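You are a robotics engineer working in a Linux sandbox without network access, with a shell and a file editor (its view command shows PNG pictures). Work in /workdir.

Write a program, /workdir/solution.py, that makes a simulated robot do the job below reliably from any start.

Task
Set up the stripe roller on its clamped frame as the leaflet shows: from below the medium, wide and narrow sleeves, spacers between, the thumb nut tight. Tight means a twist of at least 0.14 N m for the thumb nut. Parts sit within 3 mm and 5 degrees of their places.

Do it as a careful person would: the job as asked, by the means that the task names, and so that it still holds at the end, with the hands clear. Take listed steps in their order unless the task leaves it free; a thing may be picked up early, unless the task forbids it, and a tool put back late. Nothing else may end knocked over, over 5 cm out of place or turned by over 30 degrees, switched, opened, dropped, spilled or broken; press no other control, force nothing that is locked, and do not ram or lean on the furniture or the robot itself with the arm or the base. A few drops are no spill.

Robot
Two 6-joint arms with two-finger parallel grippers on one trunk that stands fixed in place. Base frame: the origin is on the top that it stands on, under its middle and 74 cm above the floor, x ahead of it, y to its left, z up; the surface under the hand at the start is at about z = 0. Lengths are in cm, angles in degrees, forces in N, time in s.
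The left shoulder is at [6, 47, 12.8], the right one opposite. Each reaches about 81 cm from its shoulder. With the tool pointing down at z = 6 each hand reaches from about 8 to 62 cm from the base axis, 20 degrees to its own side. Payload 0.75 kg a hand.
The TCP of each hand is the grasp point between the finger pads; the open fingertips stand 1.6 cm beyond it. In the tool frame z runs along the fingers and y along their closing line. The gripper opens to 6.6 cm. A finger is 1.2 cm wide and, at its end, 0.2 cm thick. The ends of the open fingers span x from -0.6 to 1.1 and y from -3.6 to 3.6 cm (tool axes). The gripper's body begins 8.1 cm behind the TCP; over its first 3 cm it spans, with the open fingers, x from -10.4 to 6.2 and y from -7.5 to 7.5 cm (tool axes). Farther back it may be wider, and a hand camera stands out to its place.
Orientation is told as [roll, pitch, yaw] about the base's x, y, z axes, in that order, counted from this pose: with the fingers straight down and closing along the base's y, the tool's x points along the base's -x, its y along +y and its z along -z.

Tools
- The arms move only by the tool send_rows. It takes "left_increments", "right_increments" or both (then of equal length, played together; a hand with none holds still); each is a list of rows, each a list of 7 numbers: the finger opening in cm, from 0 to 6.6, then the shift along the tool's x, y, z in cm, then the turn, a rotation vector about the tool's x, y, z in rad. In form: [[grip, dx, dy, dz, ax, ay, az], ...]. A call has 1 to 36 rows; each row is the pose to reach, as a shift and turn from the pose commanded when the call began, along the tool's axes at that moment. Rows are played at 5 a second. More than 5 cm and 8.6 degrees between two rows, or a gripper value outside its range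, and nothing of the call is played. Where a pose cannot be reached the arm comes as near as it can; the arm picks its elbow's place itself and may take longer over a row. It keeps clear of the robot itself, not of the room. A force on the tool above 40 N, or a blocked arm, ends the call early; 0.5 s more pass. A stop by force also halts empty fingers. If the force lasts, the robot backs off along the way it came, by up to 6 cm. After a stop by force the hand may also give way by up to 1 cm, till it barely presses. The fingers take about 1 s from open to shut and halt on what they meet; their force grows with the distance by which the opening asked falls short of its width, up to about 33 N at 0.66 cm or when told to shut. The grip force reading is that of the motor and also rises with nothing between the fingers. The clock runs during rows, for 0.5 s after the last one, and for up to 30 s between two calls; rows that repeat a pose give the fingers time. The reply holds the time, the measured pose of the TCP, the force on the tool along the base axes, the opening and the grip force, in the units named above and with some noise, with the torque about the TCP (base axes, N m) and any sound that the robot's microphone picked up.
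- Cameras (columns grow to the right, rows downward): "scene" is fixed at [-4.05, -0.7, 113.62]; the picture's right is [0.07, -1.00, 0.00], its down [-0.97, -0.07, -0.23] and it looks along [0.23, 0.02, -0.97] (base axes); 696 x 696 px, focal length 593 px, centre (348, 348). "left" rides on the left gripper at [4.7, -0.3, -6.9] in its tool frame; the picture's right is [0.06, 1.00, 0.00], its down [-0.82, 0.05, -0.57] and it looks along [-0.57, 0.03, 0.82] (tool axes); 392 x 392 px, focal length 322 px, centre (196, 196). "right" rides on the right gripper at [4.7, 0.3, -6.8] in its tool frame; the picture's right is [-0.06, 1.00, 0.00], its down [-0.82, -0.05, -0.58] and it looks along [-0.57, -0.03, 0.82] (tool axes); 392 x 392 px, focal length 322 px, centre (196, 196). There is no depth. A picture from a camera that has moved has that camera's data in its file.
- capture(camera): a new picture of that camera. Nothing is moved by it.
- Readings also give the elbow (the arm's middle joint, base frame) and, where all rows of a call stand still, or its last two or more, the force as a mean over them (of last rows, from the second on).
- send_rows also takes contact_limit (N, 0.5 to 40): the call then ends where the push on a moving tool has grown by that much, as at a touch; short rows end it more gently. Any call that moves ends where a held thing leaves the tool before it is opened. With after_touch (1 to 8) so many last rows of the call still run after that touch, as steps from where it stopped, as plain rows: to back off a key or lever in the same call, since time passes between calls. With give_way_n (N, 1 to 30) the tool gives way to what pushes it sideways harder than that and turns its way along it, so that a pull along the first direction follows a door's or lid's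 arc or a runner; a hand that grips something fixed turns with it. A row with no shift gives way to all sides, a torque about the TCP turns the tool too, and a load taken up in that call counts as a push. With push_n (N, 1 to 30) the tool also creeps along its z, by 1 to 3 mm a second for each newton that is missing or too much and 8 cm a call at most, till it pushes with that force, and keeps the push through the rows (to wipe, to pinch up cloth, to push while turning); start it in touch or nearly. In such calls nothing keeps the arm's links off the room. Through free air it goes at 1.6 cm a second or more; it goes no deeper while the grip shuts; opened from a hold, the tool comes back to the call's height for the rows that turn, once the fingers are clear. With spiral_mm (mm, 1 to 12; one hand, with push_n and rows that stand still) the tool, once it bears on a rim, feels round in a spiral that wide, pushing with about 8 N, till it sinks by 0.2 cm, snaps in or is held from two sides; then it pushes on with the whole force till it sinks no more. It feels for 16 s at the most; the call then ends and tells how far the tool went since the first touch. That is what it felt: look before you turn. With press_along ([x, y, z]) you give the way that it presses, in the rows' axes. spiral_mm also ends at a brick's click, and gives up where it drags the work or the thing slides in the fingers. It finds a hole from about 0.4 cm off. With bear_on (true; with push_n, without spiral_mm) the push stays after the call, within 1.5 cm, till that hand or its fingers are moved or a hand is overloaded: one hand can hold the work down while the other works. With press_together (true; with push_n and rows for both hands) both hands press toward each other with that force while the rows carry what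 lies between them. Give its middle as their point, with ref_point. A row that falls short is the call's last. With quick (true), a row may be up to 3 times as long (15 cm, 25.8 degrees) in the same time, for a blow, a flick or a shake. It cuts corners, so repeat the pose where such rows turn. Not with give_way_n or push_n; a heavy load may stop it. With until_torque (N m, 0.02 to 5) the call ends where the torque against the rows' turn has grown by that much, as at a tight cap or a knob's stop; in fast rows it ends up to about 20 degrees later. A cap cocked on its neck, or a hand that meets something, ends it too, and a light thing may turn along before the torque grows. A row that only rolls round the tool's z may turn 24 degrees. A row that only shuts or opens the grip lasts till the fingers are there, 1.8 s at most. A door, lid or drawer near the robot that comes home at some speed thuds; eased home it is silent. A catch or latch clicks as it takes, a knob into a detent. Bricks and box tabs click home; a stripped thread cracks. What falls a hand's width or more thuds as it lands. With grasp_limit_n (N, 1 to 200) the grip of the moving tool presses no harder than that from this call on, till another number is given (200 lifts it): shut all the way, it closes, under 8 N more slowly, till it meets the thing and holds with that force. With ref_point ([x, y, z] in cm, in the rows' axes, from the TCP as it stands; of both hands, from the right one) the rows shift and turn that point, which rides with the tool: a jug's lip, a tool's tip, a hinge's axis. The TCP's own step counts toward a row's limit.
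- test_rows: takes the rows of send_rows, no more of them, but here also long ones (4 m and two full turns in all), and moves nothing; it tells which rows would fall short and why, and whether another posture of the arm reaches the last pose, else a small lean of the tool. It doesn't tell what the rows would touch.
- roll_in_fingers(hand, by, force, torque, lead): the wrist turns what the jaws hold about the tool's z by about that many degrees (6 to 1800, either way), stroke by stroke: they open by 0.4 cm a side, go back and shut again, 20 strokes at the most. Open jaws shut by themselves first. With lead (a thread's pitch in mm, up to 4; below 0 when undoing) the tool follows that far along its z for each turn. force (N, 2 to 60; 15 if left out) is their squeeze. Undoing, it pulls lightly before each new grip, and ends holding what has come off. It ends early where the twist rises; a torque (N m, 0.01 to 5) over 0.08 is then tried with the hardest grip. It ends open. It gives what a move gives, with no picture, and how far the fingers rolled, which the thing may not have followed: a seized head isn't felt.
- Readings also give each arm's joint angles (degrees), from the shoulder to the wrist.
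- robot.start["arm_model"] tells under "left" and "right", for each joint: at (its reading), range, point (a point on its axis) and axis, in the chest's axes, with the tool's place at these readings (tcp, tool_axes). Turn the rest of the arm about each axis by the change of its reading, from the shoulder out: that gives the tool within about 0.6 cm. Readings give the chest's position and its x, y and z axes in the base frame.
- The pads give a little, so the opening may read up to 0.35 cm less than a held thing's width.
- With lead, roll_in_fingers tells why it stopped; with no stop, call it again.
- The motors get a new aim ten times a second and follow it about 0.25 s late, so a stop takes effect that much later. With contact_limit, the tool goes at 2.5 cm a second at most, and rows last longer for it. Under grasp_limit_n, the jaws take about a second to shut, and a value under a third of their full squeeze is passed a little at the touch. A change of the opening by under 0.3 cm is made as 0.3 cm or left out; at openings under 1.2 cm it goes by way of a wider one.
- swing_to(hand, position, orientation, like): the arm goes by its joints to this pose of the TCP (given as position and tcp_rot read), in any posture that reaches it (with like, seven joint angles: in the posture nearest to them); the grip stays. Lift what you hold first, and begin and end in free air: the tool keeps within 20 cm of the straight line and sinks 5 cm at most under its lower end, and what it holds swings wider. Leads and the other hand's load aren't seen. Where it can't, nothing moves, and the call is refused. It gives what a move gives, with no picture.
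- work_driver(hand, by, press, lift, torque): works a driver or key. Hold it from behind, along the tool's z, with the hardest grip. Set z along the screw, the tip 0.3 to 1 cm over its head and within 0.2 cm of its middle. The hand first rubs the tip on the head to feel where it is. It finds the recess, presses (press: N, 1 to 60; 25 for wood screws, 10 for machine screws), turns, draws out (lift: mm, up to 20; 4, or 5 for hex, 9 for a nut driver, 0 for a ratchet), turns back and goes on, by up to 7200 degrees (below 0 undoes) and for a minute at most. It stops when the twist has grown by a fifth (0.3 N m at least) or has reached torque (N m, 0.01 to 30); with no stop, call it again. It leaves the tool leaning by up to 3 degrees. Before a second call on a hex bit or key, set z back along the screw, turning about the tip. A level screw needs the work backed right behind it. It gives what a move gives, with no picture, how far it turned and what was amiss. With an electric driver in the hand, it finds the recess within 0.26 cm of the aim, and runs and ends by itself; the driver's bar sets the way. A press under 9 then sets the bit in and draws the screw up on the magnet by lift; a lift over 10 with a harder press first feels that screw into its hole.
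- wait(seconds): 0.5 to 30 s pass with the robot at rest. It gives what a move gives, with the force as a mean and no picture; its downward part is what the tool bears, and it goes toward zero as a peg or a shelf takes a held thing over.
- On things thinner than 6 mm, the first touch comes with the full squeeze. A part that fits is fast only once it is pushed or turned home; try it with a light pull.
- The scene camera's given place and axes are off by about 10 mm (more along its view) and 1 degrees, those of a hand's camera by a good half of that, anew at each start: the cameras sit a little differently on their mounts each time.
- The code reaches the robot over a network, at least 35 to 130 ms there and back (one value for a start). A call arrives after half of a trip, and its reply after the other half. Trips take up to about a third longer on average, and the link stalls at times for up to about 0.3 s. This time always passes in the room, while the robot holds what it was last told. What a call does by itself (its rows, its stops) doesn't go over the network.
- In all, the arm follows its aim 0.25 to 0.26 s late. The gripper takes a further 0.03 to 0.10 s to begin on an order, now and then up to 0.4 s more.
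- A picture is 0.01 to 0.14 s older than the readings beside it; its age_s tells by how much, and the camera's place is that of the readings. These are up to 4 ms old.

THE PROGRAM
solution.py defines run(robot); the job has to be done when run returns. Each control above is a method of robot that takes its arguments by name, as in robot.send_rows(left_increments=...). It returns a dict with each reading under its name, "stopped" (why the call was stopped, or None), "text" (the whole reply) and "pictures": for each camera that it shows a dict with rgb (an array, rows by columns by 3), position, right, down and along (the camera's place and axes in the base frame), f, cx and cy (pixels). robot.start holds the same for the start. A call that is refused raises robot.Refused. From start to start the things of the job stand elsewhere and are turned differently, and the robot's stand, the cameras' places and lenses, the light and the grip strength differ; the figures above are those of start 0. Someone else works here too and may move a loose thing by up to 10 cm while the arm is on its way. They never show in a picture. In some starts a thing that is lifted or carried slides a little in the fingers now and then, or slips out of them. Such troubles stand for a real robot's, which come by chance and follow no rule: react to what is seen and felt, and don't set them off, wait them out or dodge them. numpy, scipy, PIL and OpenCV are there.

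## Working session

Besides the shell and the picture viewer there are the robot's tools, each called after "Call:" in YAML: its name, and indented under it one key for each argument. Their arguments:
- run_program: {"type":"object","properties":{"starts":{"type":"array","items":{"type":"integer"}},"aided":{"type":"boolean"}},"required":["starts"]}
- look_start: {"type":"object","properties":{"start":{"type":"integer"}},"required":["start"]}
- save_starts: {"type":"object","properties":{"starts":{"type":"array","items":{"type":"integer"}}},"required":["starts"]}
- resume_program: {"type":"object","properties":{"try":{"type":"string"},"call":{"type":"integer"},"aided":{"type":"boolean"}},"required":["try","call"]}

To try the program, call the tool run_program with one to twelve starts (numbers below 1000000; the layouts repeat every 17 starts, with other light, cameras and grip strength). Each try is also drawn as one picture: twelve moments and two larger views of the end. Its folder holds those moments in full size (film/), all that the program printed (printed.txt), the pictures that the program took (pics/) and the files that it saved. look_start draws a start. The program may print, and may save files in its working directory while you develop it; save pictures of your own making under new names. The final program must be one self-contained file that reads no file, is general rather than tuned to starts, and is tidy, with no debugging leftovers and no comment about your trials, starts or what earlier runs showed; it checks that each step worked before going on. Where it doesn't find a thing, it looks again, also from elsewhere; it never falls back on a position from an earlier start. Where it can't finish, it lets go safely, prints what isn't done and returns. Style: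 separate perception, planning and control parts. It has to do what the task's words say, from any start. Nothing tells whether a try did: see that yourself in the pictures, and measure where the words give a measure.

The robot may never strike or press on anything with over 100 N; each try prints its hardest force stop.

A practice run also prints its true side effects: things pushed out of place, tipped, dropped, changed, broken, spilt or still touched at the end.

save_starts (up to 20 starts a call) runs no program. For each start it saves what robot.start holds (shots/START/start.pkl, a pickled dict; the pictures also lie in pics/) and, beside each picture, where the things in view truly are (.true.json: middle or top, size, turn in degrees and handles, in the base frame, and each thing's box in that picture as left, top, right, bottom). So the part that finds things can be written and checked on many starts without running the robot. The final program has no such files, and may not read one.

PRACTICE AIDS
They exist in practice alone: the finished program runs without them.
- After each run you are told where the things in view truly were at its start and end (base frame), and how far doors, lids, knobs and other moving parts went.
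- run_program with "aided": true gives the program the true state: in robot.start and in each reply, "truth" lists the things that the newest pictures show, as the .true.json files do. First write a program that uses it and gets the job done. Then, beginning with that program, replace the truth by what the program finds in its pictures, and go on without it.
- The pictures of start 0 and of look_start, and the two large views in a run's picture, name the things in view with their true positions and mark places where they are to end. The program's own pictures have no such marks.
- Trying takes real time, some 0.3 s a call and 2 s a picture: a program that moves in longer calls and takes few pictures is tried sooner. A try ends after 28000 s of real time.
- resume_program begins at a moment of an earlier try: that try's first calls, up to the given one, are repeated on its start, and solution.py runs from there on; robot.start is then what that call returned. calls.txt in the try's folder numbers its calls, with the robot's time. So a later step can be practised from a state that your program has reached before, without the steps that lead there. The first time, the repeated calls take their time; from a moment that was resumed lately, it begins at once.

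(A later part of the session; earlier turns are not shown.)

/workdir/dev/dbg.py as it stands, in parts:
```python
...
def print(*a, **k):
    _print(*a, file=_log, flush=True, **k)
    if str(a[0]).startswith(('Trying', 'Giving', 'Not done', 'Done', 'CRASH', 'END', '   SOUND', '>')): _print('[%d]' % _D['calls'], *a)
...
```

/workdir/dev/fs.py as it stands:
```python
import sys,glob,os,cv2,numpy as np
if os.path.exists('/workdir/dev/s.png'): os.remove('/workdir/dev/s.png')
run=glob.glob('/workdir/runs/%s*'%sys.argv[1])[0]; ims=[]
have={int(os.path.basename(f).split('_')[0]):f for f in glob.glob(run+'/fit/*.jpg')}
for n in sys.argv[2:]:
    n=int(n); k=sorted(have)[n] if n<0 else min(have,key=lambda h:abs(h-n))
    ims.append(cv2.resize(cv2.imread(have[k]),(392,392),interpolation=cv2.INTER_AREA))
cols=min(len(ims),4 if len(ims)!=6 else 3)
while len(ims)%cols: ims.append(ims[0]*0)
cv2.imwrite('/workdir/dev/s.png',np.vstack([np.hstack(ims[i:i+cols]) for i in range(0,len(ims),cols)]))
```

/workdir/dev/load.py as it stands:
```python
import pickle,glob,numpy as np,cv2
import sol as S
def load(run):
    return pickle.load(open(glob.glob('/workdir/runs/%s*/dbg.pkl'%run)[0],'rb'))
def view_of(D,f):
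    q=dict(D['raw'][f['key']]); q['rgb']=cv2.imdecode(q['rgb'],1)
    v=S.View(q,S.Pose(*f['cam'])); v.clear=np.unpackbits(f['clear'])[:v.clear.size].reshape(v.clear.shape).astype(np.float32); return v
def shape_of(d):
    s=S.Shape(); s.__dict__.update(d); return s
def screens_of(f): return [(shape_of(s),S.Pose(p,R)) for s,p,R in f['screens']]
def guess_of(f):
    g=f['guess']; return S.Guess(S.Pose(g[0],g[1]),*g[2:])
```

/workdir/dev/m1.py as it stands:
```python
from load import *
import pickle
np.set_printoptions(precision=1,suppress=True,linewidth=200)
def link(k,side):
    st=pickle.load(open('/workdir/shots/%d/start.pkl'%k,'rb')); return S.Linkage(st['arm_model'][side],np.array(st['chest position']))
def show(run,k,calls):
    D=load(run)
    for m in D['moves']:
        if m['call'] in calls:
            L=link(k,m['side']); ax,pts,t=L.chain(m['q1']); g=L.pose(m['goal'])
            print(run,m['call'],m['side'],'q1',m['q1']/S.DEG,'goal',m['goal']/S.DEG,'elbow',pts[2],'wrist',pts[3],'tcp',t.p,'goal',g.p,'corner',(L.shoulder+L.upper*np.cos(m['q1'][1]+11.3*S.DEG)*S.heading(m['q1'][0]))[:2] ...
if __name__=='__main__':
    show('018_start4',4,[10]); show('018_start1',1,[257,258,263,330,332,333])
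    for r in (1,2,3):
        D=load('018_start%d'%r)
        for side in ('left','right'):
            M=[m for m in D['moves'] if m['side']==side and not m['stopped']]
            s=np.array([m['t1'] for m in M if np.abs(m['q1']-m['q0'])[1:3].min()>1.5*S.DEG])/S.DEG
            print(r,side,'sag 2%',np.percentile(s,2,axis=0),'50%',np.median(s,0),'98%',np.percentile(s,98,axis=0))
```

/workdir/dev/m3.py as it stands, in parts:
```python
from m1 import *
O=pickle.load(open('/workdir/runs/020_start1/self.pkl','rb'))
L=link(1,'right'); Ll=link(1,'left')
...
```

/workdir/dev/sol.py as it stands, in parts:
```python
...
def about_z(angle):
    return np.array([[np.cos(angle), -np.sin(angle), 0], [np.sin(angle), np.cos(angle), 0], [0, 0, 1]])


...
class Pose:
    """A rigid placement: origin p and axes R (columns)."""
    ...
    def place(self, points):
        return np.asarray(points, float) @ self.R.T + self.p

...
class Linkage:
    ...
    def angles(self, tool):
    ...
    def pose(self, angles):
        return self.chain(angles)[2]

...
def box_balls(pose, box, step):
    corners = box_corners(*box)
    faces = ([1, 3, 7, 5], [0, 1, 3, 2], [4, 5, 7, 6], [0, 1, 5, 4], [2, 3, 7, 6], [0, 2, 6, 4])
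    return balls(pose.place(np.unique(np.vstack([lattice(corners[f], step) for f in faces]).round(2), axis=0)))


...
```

```bash
cd /workdir/runs; lg(){ awk -v a=$2 -v b=$3 'match($0,/\[[0-9]+\]|fit [0-9]+/){s=substr($0,RSTART,RLENGTH); gsub(/[^0-9]/,"",s); n=s+0} n>=a&&n<=b' $1/log.txt | cut -c1-${4:-170}; }; lg 021_start2 556 566; echo; lg 021_start6 484 494; echo; grep "PLAN green" 021_start7/log.txt | cut -c1-150; lg 021_start7 265 269; cd ../dev; python3 fs.py 021_start2 560 565; cp s.png s1.png;  python3 fs.py 021_start6 488 493; python3 -c "
import cv2,numpy as np
cv2.imwrite('s.png',np.hstack([cv2.imread('s1.png'),cv2.imread('s.png')]))"; cat > /workdir/dev/lg <<'E'
#!/bin/bash
awk -v a=$2 -v b=$3 'match($0,/(mv|grip|spin|   )\[[0-9]+\]|fit [0-9]+/){s=substr($0,RSTART,RLENGTH); gsub(/[^0-9]/,"",s); n=s+0} n>=a&&n<=b' /workdir/runs/$1*/log.txt | sed 's/  */ /g' | cut -c1-${4:-170}
E
chmod +x lg
```

```text
     mv[556] r n1 settle err [ 0.03 -0.07 -0.63] [-0.4  0.3  0.1] lead [ 0.22 -0.49  0.98] F [1.5 4.7 2. ] w 4.57
   grip[557] right 0.0 -> 2.66 15.8
   [558] send_rows stopped=stopped in row 3 (right hand): the torque grew by the amount asked; the commanded pose is now the measured one | []
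   spin[558] -150 twist -0.31 w 2.66 [-1.3 -1.2  0.1] [([35.5, -2.0, 18.9], -156.0)]
   grip[559] right 4.6 -> 4.64 0.1
   spin[560] -82 twist 0.08 w 4.64 [2.  3.1 3. ] [([35.5, -2.0, 18.9], -157.0)]
     fit 561_right regrip_nut s0.88 c0.67 v1.00 d [-0.08 -0.13  0.55] tilt [-0.19  0.04] 0.2s
     mv[562] r n1 settle err [ 0.13  0.12 -0.05] [ 0.3 -0.3  0.9] lead [-0.04 -0.04  0.62] F [ 0.6  2.5 -0.3] w 4.64
     mv[563] r n1 settle err [-0.05 -0.25  0.51] [ 0.3 -0.5  0.6] lead [-0.2  -0.12  0.65] F [2.6 4.5 1.9] w 4.64
     mv[564] r n1 settle err [-0.08 -0.14  1.31] [ 1.1 -0.8 -0.2] lead [ 0.02  0.23 -0.03] F [-3.2 -4.1 -1.9] w 4.64
     fit 565_right regrip_nut s0.40 c0.68 v1.00 d [ 0.13 -0.01 -0.79] tilt [ 0.84 -1.03] 0.1s
Trying again: the thumb nut is not to be seen on the rod
== clear_hands call 565 sim 805 real 564
   grip[566] left 5.46 -> 5.44 0.1

     mv[484] r n1 settle err [-0.3  -0.41 -0.96] [-1.   0.7 -0.1] lead [ 0.47 -0.05 -0.45] F [-1.2 -2.6  0.4] w 4.59
     fit 485_right regrip_nut s0.79 c0.88 v1.00 d [0.28 0.39 0.96] tilt [-0.13  0.66] 0.2s
     mv[486] r n2 settle err [-0.34 -0.87 -0.39] [-0.7  0.3 -0.2] lead [ 0.26 -0.07 -0.03] F [ 0.2  0.3 -1. ] w 4.59
     mv[487] r n1 settle err [-0.22 -0.44 -1.04] [-0.2  0.3 -0. ] lead [-0.22  0.22 -0.47] F [-0.1 -1.1  5.9] w 4.59
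     mv[488] r n2 settle err [-0.38 -0.58 -0.95] [-0.8  0.5 -0.1] lead [-0.31  0.03  0.54] F [0.8 1.1 1.5] w 4.56
   grip[489] right 0.0 -> 2.65 12.3
   [490] send_rows stopped=stopped in row 6 (right hand): the torque grew by the amount asked; the commanded pose is now the measured one | []
   spin[490] -102 twist -0.04 w 2.46 [-1.1  0.6 -0.5] [([35.5, -2.0, 19.3], 32.0)]
   grip[491] right 4.6 -> 4.56 0.0
   spin[492] -82 twist 0.09 w 4.56 [0.2 2.8 3.1] [([35.5, -2.0, 19.3], 32.0)]
     fit 493_right regrip_nut s0.39 c0.93 v1.00 d [ 0.65  0.09 -0.07] tilt [0.6  1.88] 0.2s
Trying again: the thumb nut is not to be seen on the rod
== clear_hands call 493 sim 667 real 478
   grip[494] left 5.359999999999999 -> 5.37 0.1

PLAN green spacer Plan(side='right', tilt=0.3490658503988659, pick_azimuth=np.float64(2.148490966307805), put_azimuth=np.float64(0.9405032039693959), 
PLAN green spacer Plan(side='right', tilt=0.20943951023931956, pick_azimuth=np.float64(2.1499804534962235), put_azimuth=np.float64(0.9405032039693959)
PLAN green spacer Plan(side='right', tilt=0.3490658503988659, pick_azimuth=np.float64(2.1491574539299854), put_azimuth=np.float64(0.9405032039693959),
PLAN green spacer Plan(side='right', tilt=0.20943951023931956, pick_azimuth=np.float64(2.1495545933696496), put_azimuth=np.float64(0.9405032039693959)
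     mv[265] r n28 travel err [-0.1   0.29 -0.32] [0.5 0.6 0.2] lead [-0.15 -0.29 -0.15] F [ 0.3 -0.3  1.4] w 6.30
     fit 266_right sight_part s0.82 c0.91 v1.00 d [-0.7   0.27 -0.19] tilt [ 0.02 -0.62] 0.3s
     learn right [ 0.29  0.44 -0.14 -2.9   1.8   1.57] left tilt [ 0.07 -0.49] pos [ 21.14 -45.94  -0.18]
     mv[267] r n7 settle err [ 0.02 -0.08  0.16] [ 0.1 -0.1  0.6] lead [-0.19  0.   -0.29] F [-0.2 -1.2  0.1] w 6.30
     fit 268_right sight_part s0.92 c0.93 v1.00 d [-0.    0.02 -0.07] tilt [-0.32  0.03] 0.3s
     learn right [ 0.3   0.43 -0.19 -2.9   1.95  1.69] left tilt [-0.2  0. ] pos [ 21.11 -45.91  -0.22]
   [269] send_rows stopped=None | ["right hand out of reach, approached as far as the arm can: row 2 (row 2: the arm would meet the robot's body; short by 0.5 cm and 0.0 
     mv[269] r n4 settle err [ 0.43 -0.68  2.18] [0.2 0.  0.2] lead [-0.21  0.01 -0.28] F [ 0.  -0.7  1.4] w 6.30
Trying again: the right arm was stopped: the pose is out of reach
== clear_hands call 269 sim 389 real 254
```

View /workdir/dev/s.png

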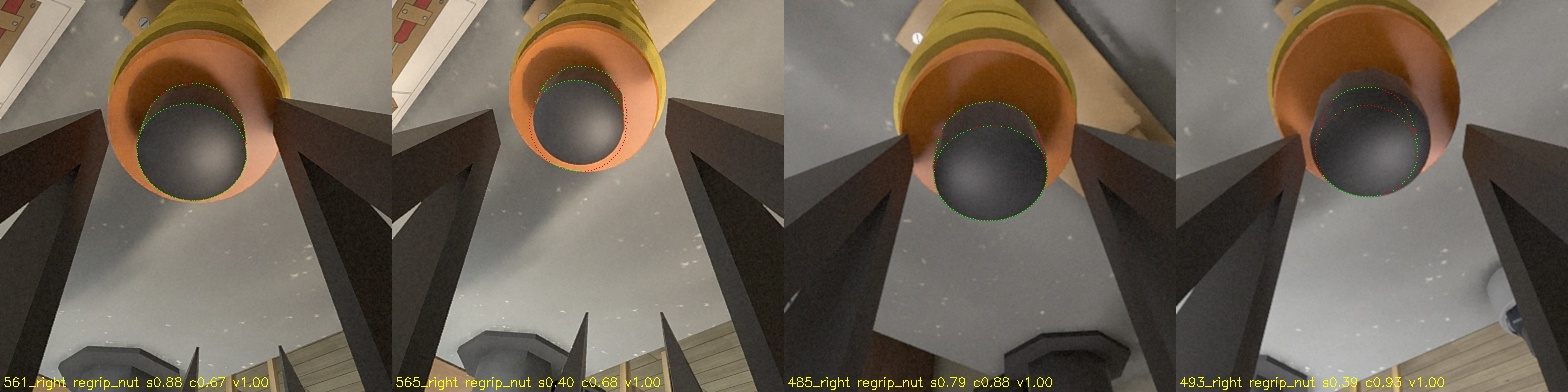

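```bash
cd /workdir/dev; cat > m4.py <<'E'
from m1 import *
import sys
np.set_printoptions(precision=2,suppress=True,linewidth=200)
run,k,a,b=sys.argv[1],int(sys.argv[2]),int(sys.argv[3]),int(sys.argv[4])
D=load(run)
for m in D['moves']:
    if a<=m['call']<=b:
        d=lambda x:(x/S.DEG)[[0,1,2,4]]
        print(m['call'],'q0',d(m['q0']),'want',d(m['goal']-m['q0']),'did',d(m['q1']-m['q0']),'behind0',d(m['a0']-m['q0']),'behind1',d(m['a1']-m['q1']),'sag',d(m['t0']))
E
python3 m4.py 021_start6 6 468 488; python3 m4.py 021_start2 2 552 565
```

```text
474 q0 [ 58.56  36.05  16.82 106.18] want [-0.09 -0.39 -0.18 -0.21] did [-0.16  0.28  0.86 -1.38] behind0 [ 0.22  0.31 -0.72  0.48] behind1 [-0.2  -0.76 -1.63  0.91] sag [ 0.04  0.54  0.01 -0.26]
475 q0 [ 58.39  36.34  17.67 104.8 ] want [ 0.08 -0.67 -1.04  1.17] did [ 0.02 -0.69 -1.74  1.73] behind0 [-0.2  -0.76 -1.63  0.91] behind1 [ 0.42 -0.74 -0.93  0.34] sag [ 0.04 -0.14 -1.03  0.91]
476 q0 [ 58.41  35.65  15.94 106.54] want [ 0.06  0.02  0.7  -0.57] did [ 0.07 -0.05  2.68 -1.37] behind0 [ 0.42 -0.74 -0.93  0.34] behind1 [ 0.4  -0.68 -1.72  1.15] sag [ 0.1  -0.14 -0.33  0.34]
478 q0 [ 58.49  35.6   18.62 105.17] want [-0.04 -3.8  -9.35  5.55] did [ 0.04 -1.39 -6.33  3.99] behind0 [ 0.4  -0.68 -1.72  1.15] behind1 [ 0.33 -3.16 -5.94  2.71] sag [ 0.1  -0.14 -2.32  1.15]
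479 q0 [ 58.52  34.2   12.29 109.16] want [-0.07 -2.41 -3.02  1.56] did [-0.02 -2.33 -0.92  1.  ] behind0 [ 0.33 -3.16 -5.94  2.71] behind1 [-0.27 -2.9  -5.1   2.56] sag [ 0.1 -2.2 -2.4  2. ]
480 q0 [ 58.5   31.88  11.37 110.16] want [-0.05 -0.08 -2.1   0.56] did [-0.03 -0.45 -1.01  0.65] behind0 [-0.27 -2.9  -5.1   2.56] behind1 [-0.3  -2.45 -4.09  1.9 ] sag [ 0.05 -2.2  -2.4   2.  ]
482 q0 [ 58.47  31.43  10.36 110.81] want [-0.04 -4.28 -9.99  5.71] did [-0.01 -0.92 -1.55  1.46] behind0 [-0.3  -2.45 -4.09  1.9 ] behind1 [-0.33 -3.57 -6.17  3.5 ] sag [ 0.02 -2.2  -2.4   1.9 ]
483 q0 [ 58.46  30.51   8.8  112.28] want [-0.03 -3.36 -8.43  4.25] did [ 0.03 -0.6  -2.    1.79] behind0 [-0.33 -3.57 -6.17  3.5 ] behind1 [-0.39 -1.73 -4.17  1.81] sag [-0.01 -2.2  -2.4   2.  ]
484 q0 [ 58.49  29.91   6.81 114.06] want [-0.06 -2.76 -6.44  2.46] did [-0.06  0.15  1.03 -0.89] behind0 [-0.39 -1.73 -4.17  1.81] behind1 [-0.38 -3.12 -5.21  2.51] sag [-0.07 -2.2  -2.4   1.81]
486 q0 [ 58.43  30.06   7.84 113.18] want [-0.03 -3.09 -7.47  4.37] did [-0.15 -1.82 -4.76  3.7 ] behind0 [-0.38 -3.12 -5.21  2.51] behind1 [-0.27 -0.25 -0.45  0.02] sag [-0.07 -2.2  -2.4   2.  ]
487 q0 [ 58.29  28.24   3.08 116.88] want [ 0.11 -1.28 -2.71  0.67] did [-0.01  0.57  2.49 -2.33] behind0 [-0.27 -0.25 -0.45  0.02] behind1 [ 0.38 -3.26 -5.49  2.94] sag [-0.07 -0.87  0.15  0.02]
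488 q0 [ 58.28  28.81   5.57 114.55] want [ 0.12 -1.84 -5.2   3.  ] did [ 0.14 -1.2  -2.55  1.92] behind0 [ 0.38 -3.26 -5.49  2.94] behind1 [ 0.36  0.38 -0.38  0.43] sag [ 0.06 -2.2  -2.4   2.  ]
552 q0 [ 56.85  37.51  20.3  104.75] want [ 0.06 -0.19  0.02  0.2 ] did [ 0.02 -0.93 -1.87  1.26] behind0 [-0.39  0.39 -0.35 -0.21] behind1 [ 0.23  1.12  1.55 -1.27] sag [-0.13  1.01  0.23 -0.21]
554 q0 [ 56.87  36.58  18.43 106.01] want [ 0.05  0.95  2.4  -1.45] did [ 0.11  1.2   4.09 -2.64] behind0 [ 0.23  1.12  1.55 -1.27] behind1 [ 0.16  1.38  1.04 -0.08] sag [-0.09  1.01  2.12 -1.27]
555 q0 [ 56.98  37.78  22.51 103.37] want [-0.06 -0.25 -1.68  1.19] did [-0.   -0.73 -2.92  2.13] behind0 [ 0.16  1.38  1.04 -0.08] behind1 [-0.47  0.87  1.08 -1.03] sag [-0.09  1.01  0.44 -0.08]
556 q0 [ 56.98  37.05  19.59 105.5 ] want [-0.06  0.48  1.24 -0.94] did [-0.15  0.62  2.7  -1.77] behind0 [-0.47  0.87  1.08 -1.03] behind1 [-0.38  1.5   0.82 -0.2 ] sag [-0.15  1.01  1.68 -1.03]
562 q0 [ 56.89  37.92  22.64 103.06] want [-0.   -0.03 -1.13  1.11] did [-0.01 -0.01 -0.97  0.56] behind0 [ 0.06 -0.13 -0.15  0.51] behind1 [ 0.07  0.37 -0.54  0.34] sag [-0.15  1.01  0.22 -0.2 ]
563 q0 [ 56.88  37.92  21.67 103.62] want [0.01 0.06 0.09 0.37] did [-0.    1.4   1.54 -0.23] behind0 [ 0.07  0.37 -0.54  0.34] behind1 [ 0.08  0.27 -0.8   0.95] sag [-0.15  0.99  0.06  0.34]
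564 q0 [ 56.88  39.31  23.21 103.38] want [ 0.01 -1.42 -1.7   0.78] did [ 0.02 -0.02 -1.7   0.77] behind0 [ 0.08  0.27 -0.8   0.95] behind1 [ 0.06 -1.13 -2.01  0.96] sag [-0.15  0.89 -1.4   0.95]
```

```bash
cd /workdir/dev; cat > m5.py <<'E'
from m1 import *
hand=np.vstack([S.box_balls(S.Pose(),b,0.5) for b in S.HAND_BOXES])[:,:3]
def rep(L,q,tag):
    t=L.pose(q); P=(t.place(hand)-L.shoulder*[1,1,0])@S.about_z(q[0]); r=np.hypot(P[:,0],P[:,1]); r[P[:,2]>19]=99; i=r.argmin()
    print(tag,'q',q/S.DEG,'tcp',t.p,'r %.1f'%r[i],'at',P[i],'hand pt',hand[i])
D=load('021_start7'); L=link(7,'right')
for m in D['moves']:
    if m['call'] in (269,279,289,299): rep(L,m['q1'],'stop'); rep(L,m['goal'],'   goal')
D=load('018_start1'); L=link(1,'right')
for m in D['moves']:
    if m['call'] in (258,333): rep(L,m['q1'],'stop')
O=pickle.load(open('/workdir/runs/020_start1/self.pkl','rb'))
for k,p,R,txt,w in O:
    if 'body' in txt: rep(L,L.angles(S.Pose(p,R)),txt[txt.index('short by'):][:15])
E
python3 m5.py | cut -c1-200; python3 - <<'E'
import cv2
im=cv2.imread('/workdir/shots/7/pics/000_scene.png'); im2=cv2.imread('/workdir/runs/021_start7/film/11_450s.png')
a=cv2.resize(im[230:480,480:696],None,fx=2.4,fy=2.4); 
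import numpy as np
a=(255*(a/255.)**.6).astype('uint8'); b=(255*(cv2.resize(im2,(600*im2.shape[1]//im2.shape[0],600))/255.)**.6).astype('uint8')
cv2.imwrite('/workdir/dev/s.png',np.hstack([a,b]))
E
```

```text
stop q [ -16.2   93.2  136.3   17.5   61.7 -149.3] tcp [ 22.5 -46.3   4.1] r 10.8 at [10.7 -0.9 12.2] hand pt [-2.5  7.5 -8.1]
   goal q [ -14.6   90.1  139.3   18.9   55.5 -149.6] tcp [ 22.  -45.7   1.9] r 10.0 at [10.  -0.7 10. ] hand pt [-2.5  7.5 -8.1]
stop q [  -9.5  100.3  137.5   12.4   61.1 -139.4] tcp [ 22.2 -45.9   5.3] r 9.7 at [ 9.7 -1.  13.5] hand pt [-2.5  7.5 -8.1]
   goal q [  -8.2   95.4  142.3   14.3   50.5 -140.3] tcp [ 21.8 -45.5   1.8] r 9.0 at [ 9.  -0.7 10. ] hand pt [-2.5  7.5 -8.1]
stop q [ -15.9   93.4  136.2   16.9   62.3 -148.8] tcp [ 22.4 -46.3   4.2] r 10.7 at [10.7 -1.  12.4] hand pt [-2.5  7.5 -8.1]
   goal q [ -14.6   90.   139.3   18.8   55.5 -149.7] tcp [ 22.  -45.7   1.9] r 10.1 at [10.  -0.7 10. ] hand pt [-2.5  7.5 -8.1]
stop q [  -9.9  101.1  137.7   12.4   61.3 -140.2] tcp [ 22.1 -46.    5.5] r 9.6 at [ 9.6 -1.1 13.6] hand pt [-2.5  7.5 -8.1]
   goal q [  -8.1   95.6  142.3   14.1   50.5 -140.4] tcp [ 21.8 -45.5   1.9] r 9.0 at [ 9.  -0.8 10. ] hand pt [-2.5  7.5 -8.1]
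stop q [   4.2  105.2  139.6   19.2   59.9 -110.8] tcp [ 21.3 -40.2   6.2] r 9.0 at [ 8.8  1.7 17.2] hand pt [ -0.7   7.5 -11.3]
stop q [   5.1  103.5  139.9   19.6   57.9 -110. ] tcp [ 21.5 -39.9   5.6] r 9.3 at [ 9.2  1.5 13.2] hand pt [ 0.7  7.5 -8.1]
short by 0.6 cm q [ 65.   89.4 140.9 -30.3  56.2 138.4] tcp [ 19.8 -37.3   2.3] r 9.4 at [ 8.7 -3.5 10.6] hand pt [-2.5 -7.5 -8.1]
short by 1.4 cm q [122.3  97.4 145.3 -29.4  48.  115.9] tcp [  3.8 -29.9   2.3] r 8.6 at [ 8.6 -0.7 11.6] hand pt [  2.1  -7.5 -10.8]
short by 1.1 cm q [ 80.5  88.7 143.  -40.3  53.5 135.7] tcp [ 18.8 -33.7   2.2] r 10.0 at [ 9.6 -2.8  8.1] hand pt [ 1.6 -7.5 -8.1]
short by 1.3 cm q [107.7 100.8 144.8 -14.2  45.8  94.2] tcp [  4.4 -30.5   2.3] r 8.3 at [ 8.2  0.8 11. ] hand pt [ 3.5 -7.5 -9.5]
short by 0.4 cm q [  -2.8   96.1  148.    46.4   42.5 -116. ] tcp [ 23.5 -38.    2.3] r 8.5 at [ 8.1  2.6 10.3] hand pt [  3.5   7.5 -11.3]
short by 1.5 cm q [ 67.5 102.  145.    0.4  46.9 -64.6] tcp [ 11.9 -32.5   2.3] r 7.3 at [ 7.3  0.1 13.6] hand pt [  3.5   7.5 -11.3]
short by 1.0 cm q [106.7  99.9 143.6  -7.8  47.8 108. ] tcp [  3.3 -31.1   2.3] r 8.5 at [ 8.3 -1.9 12. ] hand pt [-2.5 -7.5 -9.5]
short by 2.7 cm q [ 60.3  92.5 141.1 -17.5  58.6 147.4] tcp [ 17.  -38.1   2.3] r 8.5 at [ 8.5  0.7 10.8] hand pt [-2.5 -7.5 -8.1]
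short by 1.5 cm q [ -3.  103.2 145.8  -0.2  47.3  59.3] tcp [ 21.1 -47.8   2.3] r 6.9 at [ 6.9 -0.9 13.6] hand pt [  3.5  -7.5 -11.3]
short by 0.5 cm q [   9.8   87.   146.1   56.2   49.6 -137.7] tcp [ 20.  -31.7   2.2] r 9.7 at [9.4 2.4 8.7] hand pt [  3.5   7.5 -11.3]
short by 1.9 cm q [ 35.7 100.8 144.3  -6.8  49.4 121.9] tcp [ 19.3 -39.6   2.3] r 7.7 at [ 7.7  0.2 10.6] hand pt [-2.5 -7.5 -8.1]
short by 0.6 cm q [ -16.6   99.9  143.6    6.4   48.6 -118. ] tcp [ 21.5 -49.9   2.3] r 8.2 at [ 8.1  0.3 10.6] hand pt [-2.5  7.5 -8.1]
short by 0.4 cm q [115.9  86.6 137.5 -24.8  59.2 144.8] tcp [  5.9 -30.3   2.3] r 10.2 at [10.1 -1.4 10.6] hand pt [-2.5 -7.5 -8.1]
short by 0.5 cm q [ 54.3 106.1 137.  -22.8  78.8 136.6] tcp [ 18.8 -42.2   9.3] r 6.7 at [ 6.5 -1.6 17.6] hand pt [-2.5 -7.5 -8.1]
```

View /workdir/dev/s.png

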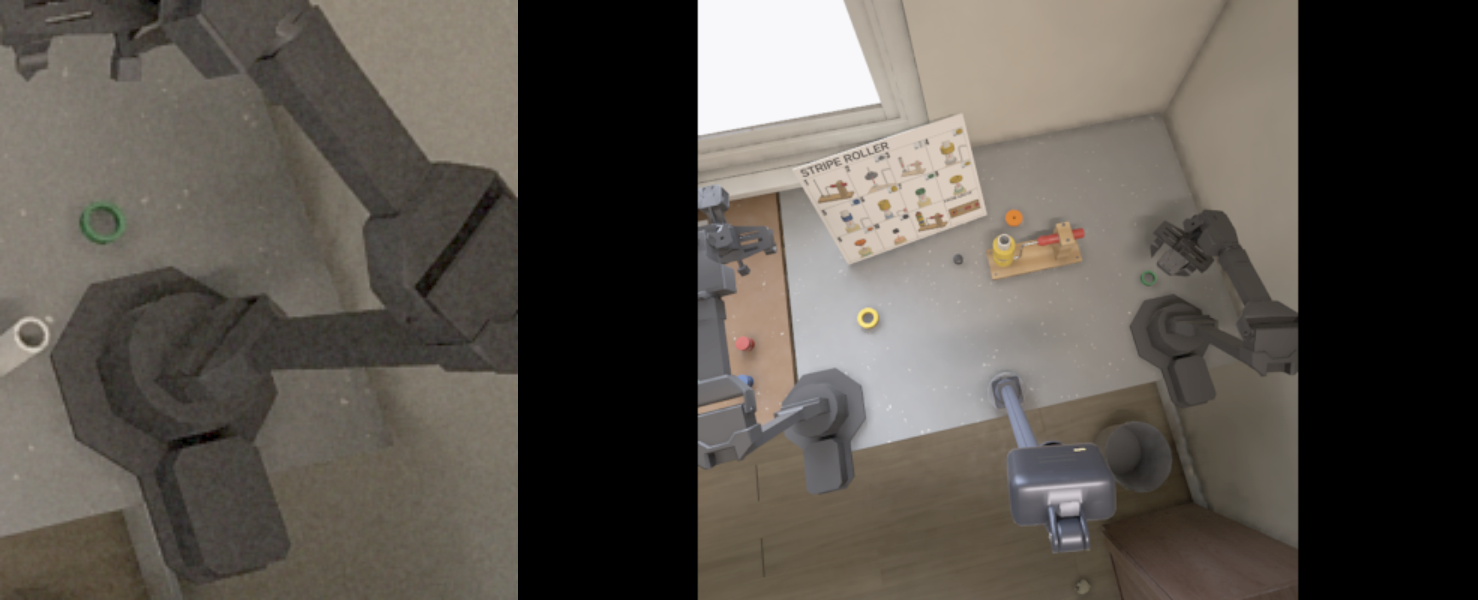

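```bash
cd /workdir/dev; ls; wc -l src/*
```

```text
__pycache__
a.txt
b.txt
base0.py
build.py
cal1.py
cal2.py
cal3.py
cal4.py
cal5.py
cams0.pkl
col.py
crop.py
dbg.py
dims.py
ed.py
fit0.py
fit1.py
fs.py
leaf.png
lg
load.py
m0.png
m1.png
m1.py
m2.py
m3.py
m4.py
m5.py
mont.py
n1.py
n2.py
resume.py
s.png
s1.png
sheet.py
sol.py
src
t1.py
t2.py
t3.py
t4.py
t5.py
t6.py
t7.py
t8.py
viz.py
zoom.py
  104 src/10_geometry.py
  115 src/20_things.py
  403 src/30_vision.py
  142 src/40_survey.py
  469 src/50_planning.py
  208 src/60_arm.py
  449 src/70_job.py
 1890 total
```

```bash
cd /workdir/dev; cat src/10* src/20*
```

```text
"""Set up the stripe roller on its clamped frame.

The scene camera finds the parts. One hand picks each of them, guided by its own
camera, and threads it on while the other hand's camera watches from the side.
Lengths are in cm and angles in radians, unless a name says otherwise.
"""
from dataclasses import dataclass, field, replace
from functools import cached_property, lru_cache
from itertools import product

import cv2
import numpy as np
from scipy.optimize import linear_sum_assignment
from scipy.spatial.transform import Rotation

# ======================================================================== geometry

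UP = np.array([0.0, 0.0, 1.0])
DEG = np.pi / 180
FINGERS_DOWN = np.diag([-1.0, 1.0, -1.0])


def unit(v):
    return v / np.maximum(np.linalg.norm(v, axis=-1, keepdims=True), 1e-12)


def turn(rotvec):
    return Rotation.from_rotvec(rotvec).as_matrix()


def turn_vector(matrix):
    return Rotation.from_matrix(matrix).as_rotvec()


def turn_onto(a, b):
    """The smallest rotation that takes direction a to direction b."""
    normal = np.cross(a, b)
    return turn(unit(normal) * np.arctan2(np.linalg.norm(normal), a @ b))


def angle_between(a, b):
    return float(np.arctan2(np.linalg.norm(np.cross(a, b)), a @ b))


def about_y(angle):
    return np.array([[np.cos(angle), 0, np.sin(angle)], [0, 1, 0], [-np.sin(angle), 0, np.cos(angle)]])


def about_z(angle):
    return np.array([[np.cos(angle), -np.sin(angle), 0], [np.sin(angle), np.cos(angle), 0], [0, 0, 1]])


def heading(azimuth):
    return np.array([np.cos(azimuth), np.sin(azimuth), 0.0])


def tool_axes(azimuth, tilt):
    """Fingers leaning from straight down towards the azimuth, closing level."""
    return about_z(azimuth) @ about_y(-tilt) @ FINGERS_DOWN


def box_corners(low, high):
    return np.array(list(product(*zip(low, high))), float)


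class Pose:
    """A rigid placement: origin p and axes R (columns)."""

    def __init__(self, p=(0, 0, 0), R=None):
        self.p = np.array(p, float)
        self.R = np.eye(3) if R is None else R

    @property
    def axis(self):
        return self.R[:, 2]

    def __matmul__(self, other):
        return Pose(self.place(other.p), self.R @ other.R)

    def inverse(self):
        return Pose(-self.p @ self.R, self.R.T)

    def place(self, points):
        return np.asarray(points, float) @ self.R.T + self.p

    def local(self, points):
        return (np.asarray(points, float) - self.p) @ self.R

    def shifted(self, shift):
        return Pose(self.p + shift, self.R)

    def turned(self, rotation, centre):
        return Pose(centre + rotation @ (self.p - centre), rotation @ self.R)

    def towards(self, other, share):
        spin = turn(share * turn_vector(other.R @ self.R.T))
        return Pose(self.p + share * (other.p - self.p), spin @ self.R)


def upright(pose, height=0.0):
    """The pose set upright by a turn about the point at some height on its axis."""
    return pose.turned(turn_onto(pose.axis, UP), pose.place(height * UP))


# ======================================================================== the things

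def chamfered(*corners):
    """Section of a turned body from (radius, height, chamfer) corners, anticlockwise."""
    points = np.array(corners, float)
    section = []
    for i, (r, h, cut) in enumerate(points):
        here = np.array([r, h])
        ends = (points[i - 1, :2], points[(i + 1) % len(points), :2])
        section += [here + cut * unit(end - here) for end in ends] if cut else [here]
    return np.array(section)


def ring(bore, radius, height, inner_cut, outer_cut):
    return chamfered((bore, 0, inner_cut), (radius, 0, outer_cut),
                     (radius, height, outer_cut), (bore, height, inner_cut))


@dataclass(frozen=True, eq=False)
class Part:
    """A turned part. Its origin is the middle of the face that is lowest on the roller."""
    name: str
    colour: str
    section: np.ndarray
    seat: float            # height of its origin on the finished roller
    entry: float           # height at which it meets what it has to fit
    grip_width: float
    grip_height: float     # height of the fingertips' middle over its origin

    @property
    def radius(self):
        return self.section[:, 0].max()

    @property
    def height(self):
        return self.section[:, 1].max()

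    @property
    def opening(self):
        return min(OPEN, self.grip_width + 2.2)

    @property
    def release(self):
        return min(OPEN, self.grip_width + 1.2)


WASHER_TOP, ROD_TIP, ROD_RADIUS = 4.27, 18.9, 0.3
FLANGE, BOSS, TUBE_LENGTH = 0.9, 1.2, 12.0
TUBE_FOOT = WASHER_TOP + FLANGE
TUBE_TOP = TUBE_FOOT + TUBE_LENGTH

CAP_SECTION = chamfered((0.34, 0, 0.13), (2.45, 0, 0.1), (2.45, FLANGE, 0.1), (1.15, FLANGE, 0),
                        (1.15, FLANGE + BOSS, 0.2), (0.34, FLANGE + BOSS, 0.13))
UPPER_CAP_SECTION = (CAP_SECTION * [1, -1] + [0, FLANGE + BOSS])[::-1]


def sleeve(name, height, seat):
    return Part(name, "yellow", ring(1.55, 2.75, height, 0.14, 0.17), seat, TUBE_TOP, 5.5,
                max(0.7, height / 2 - 0.6))


def spacer(name, colour, height, seat):
    return Part(name, colour, ring(1.55, 2.05, height, 0.14, 0.08), seat, TUBE_TOP, 4.1,
                max(0.7, height / 2 - 0.4))


GREY_CAP = Part("grey end cap", "grey", CAP_SECTION, WASHER_TOP, ROD_TIP, 2.3, 1.55)
TUBE = Part("core tube", "white", ring(1.18, 1.5, TUBE_LENGTH, 0.11, 0.08),
            TUBE_FOOT, TUBE_FOOT + BOSS, 3.0, 8.6)
MEDIUM = sleeve("medium sleeve", 2.5, TUBE_FOOT)
BLUE = spacer("blue spacer", "blue", 2.4, MEDIUM.seat + MEDIUM.height)
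WIDE = sleeve("wide sleeve", 4.2, BLUE.seat + BLUE.height)
GREEN = spacer("green spacer", "green", 1.4, WIDE.seat + WIDE.height)
NARROW = sleeve("narrow sleeve", 1.4, GREEN.seat + GREEN.height)
ORANGE_CAP = Part("orange end cap", "orange", UPPER_CAP_SECTION, TUBE_TOP - BOSS, ROD_TIP, 4.9, 1.5)
NUT = Part("thumb nut", "black", chamfered((0, 0, 0), (1.365, 0, 0), (1.325, 1.3, 0), (0, 1.3, 0)),
           TUBE_TOP + FLANGE, ROD_TIP, 2.7, 0.5)
LEAFLET_ORDER = (GREY_CAP, TUBE, MEDIUM, BLUE, WIDE, GREEN, NARROW, ORANGE_CAP, NUT)
SLEEVES = (MEDIUM, WIDE, NARROW)

# The frame: origin on the table under the rod, handle along -y. Boxes are (low, high).
ROD_SECTION = chamfered((0, WASHER_TOP, 0), (ROD_RADIUS, WASHER_TOP, 0),
                        (ROD_RADIUS, ROD_TIP, 0.07), (0, ROD_TIP, 0))
WASHER_SECTION = ring(0, 0.9, 0.15, 0, 0) + [0, WASHER_TOP - 0.15]
BOARD = ((-4.5, -22.0, 0.0), (4.5, 4.0, 1.6))
POST = ((-3.0, -18.0, 1.6), (3.0, -14.5, 13.3))
HANDLE = ((-1.4, -21.4, 9.75), (1.4, -8.8, 12.55))
WIRES = (((-0.3, -5.3, 2.0), (0.3, -4.7, 11.45)), ((-0.3, -9.0, 10.85), (0.3, -4.7, 11.45)),
         ((-0.3, -5.0, 2.0), (0.3, 0.3, 2.9)))

# The leaflet is a tent: origin at the middle of its front foot, x towards its back.
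LEAFLET_HALF_WIDTH, LEAFLET_DEPTH, LEAFLET_RIDGE = 21.0, 19.3, (14.5, 26.5)

# The robot: cylinders are (radius, low, high). The arms keep within ROOM in x and y.
TRUNK_FOOT, ARM_FOOT, LINK_RADIUS = (5.2, 0, 3), ((10.8, 0, 2), (9.6, 2, 13), (7.5, 13, 18)), 4.0
ROOM = np.array([[-30.0, -62.5], [63.0, 75.0]])

# The hand, in tool axes.
OPEN = 6.6
FINGERTIP = np.array([0.34, 0.0, 1.6])
HAND_BOXES = (((-2.5, -7.5, -11.3), (3.5, 7.5, -8.1)),        # rail
              ((3.5, -1.2, -11.3), (6.2, 1.2, -7.5)),         # camera
              ((-10.4, -2.3, -14.5), (-3.0, 2.3, -10.0)),     # block on the far side
              ((-2.8, -2.8, -23.0), (2.8, 2.8, -11.3)))       # wrist


def finger_slice(side, width, back):
    """Near-inner, far-inner, far-outer and near-outer corner of a finger, `back` behind its tip."""
    near, far = 0.84 + 0.19 * back, -0.16 - 0.367 * back
    inner = width / 2 + 0.1 * back
    outer = width / 2 + 0.134 + min(0.47 * back, 2.0 + 0.04 * back)
    return np.array([[x, side * y, FINGERTIP[2] - back]
                     for x, y in ((near, inner), (far, inner), (far, outer), (near, outer))])
```

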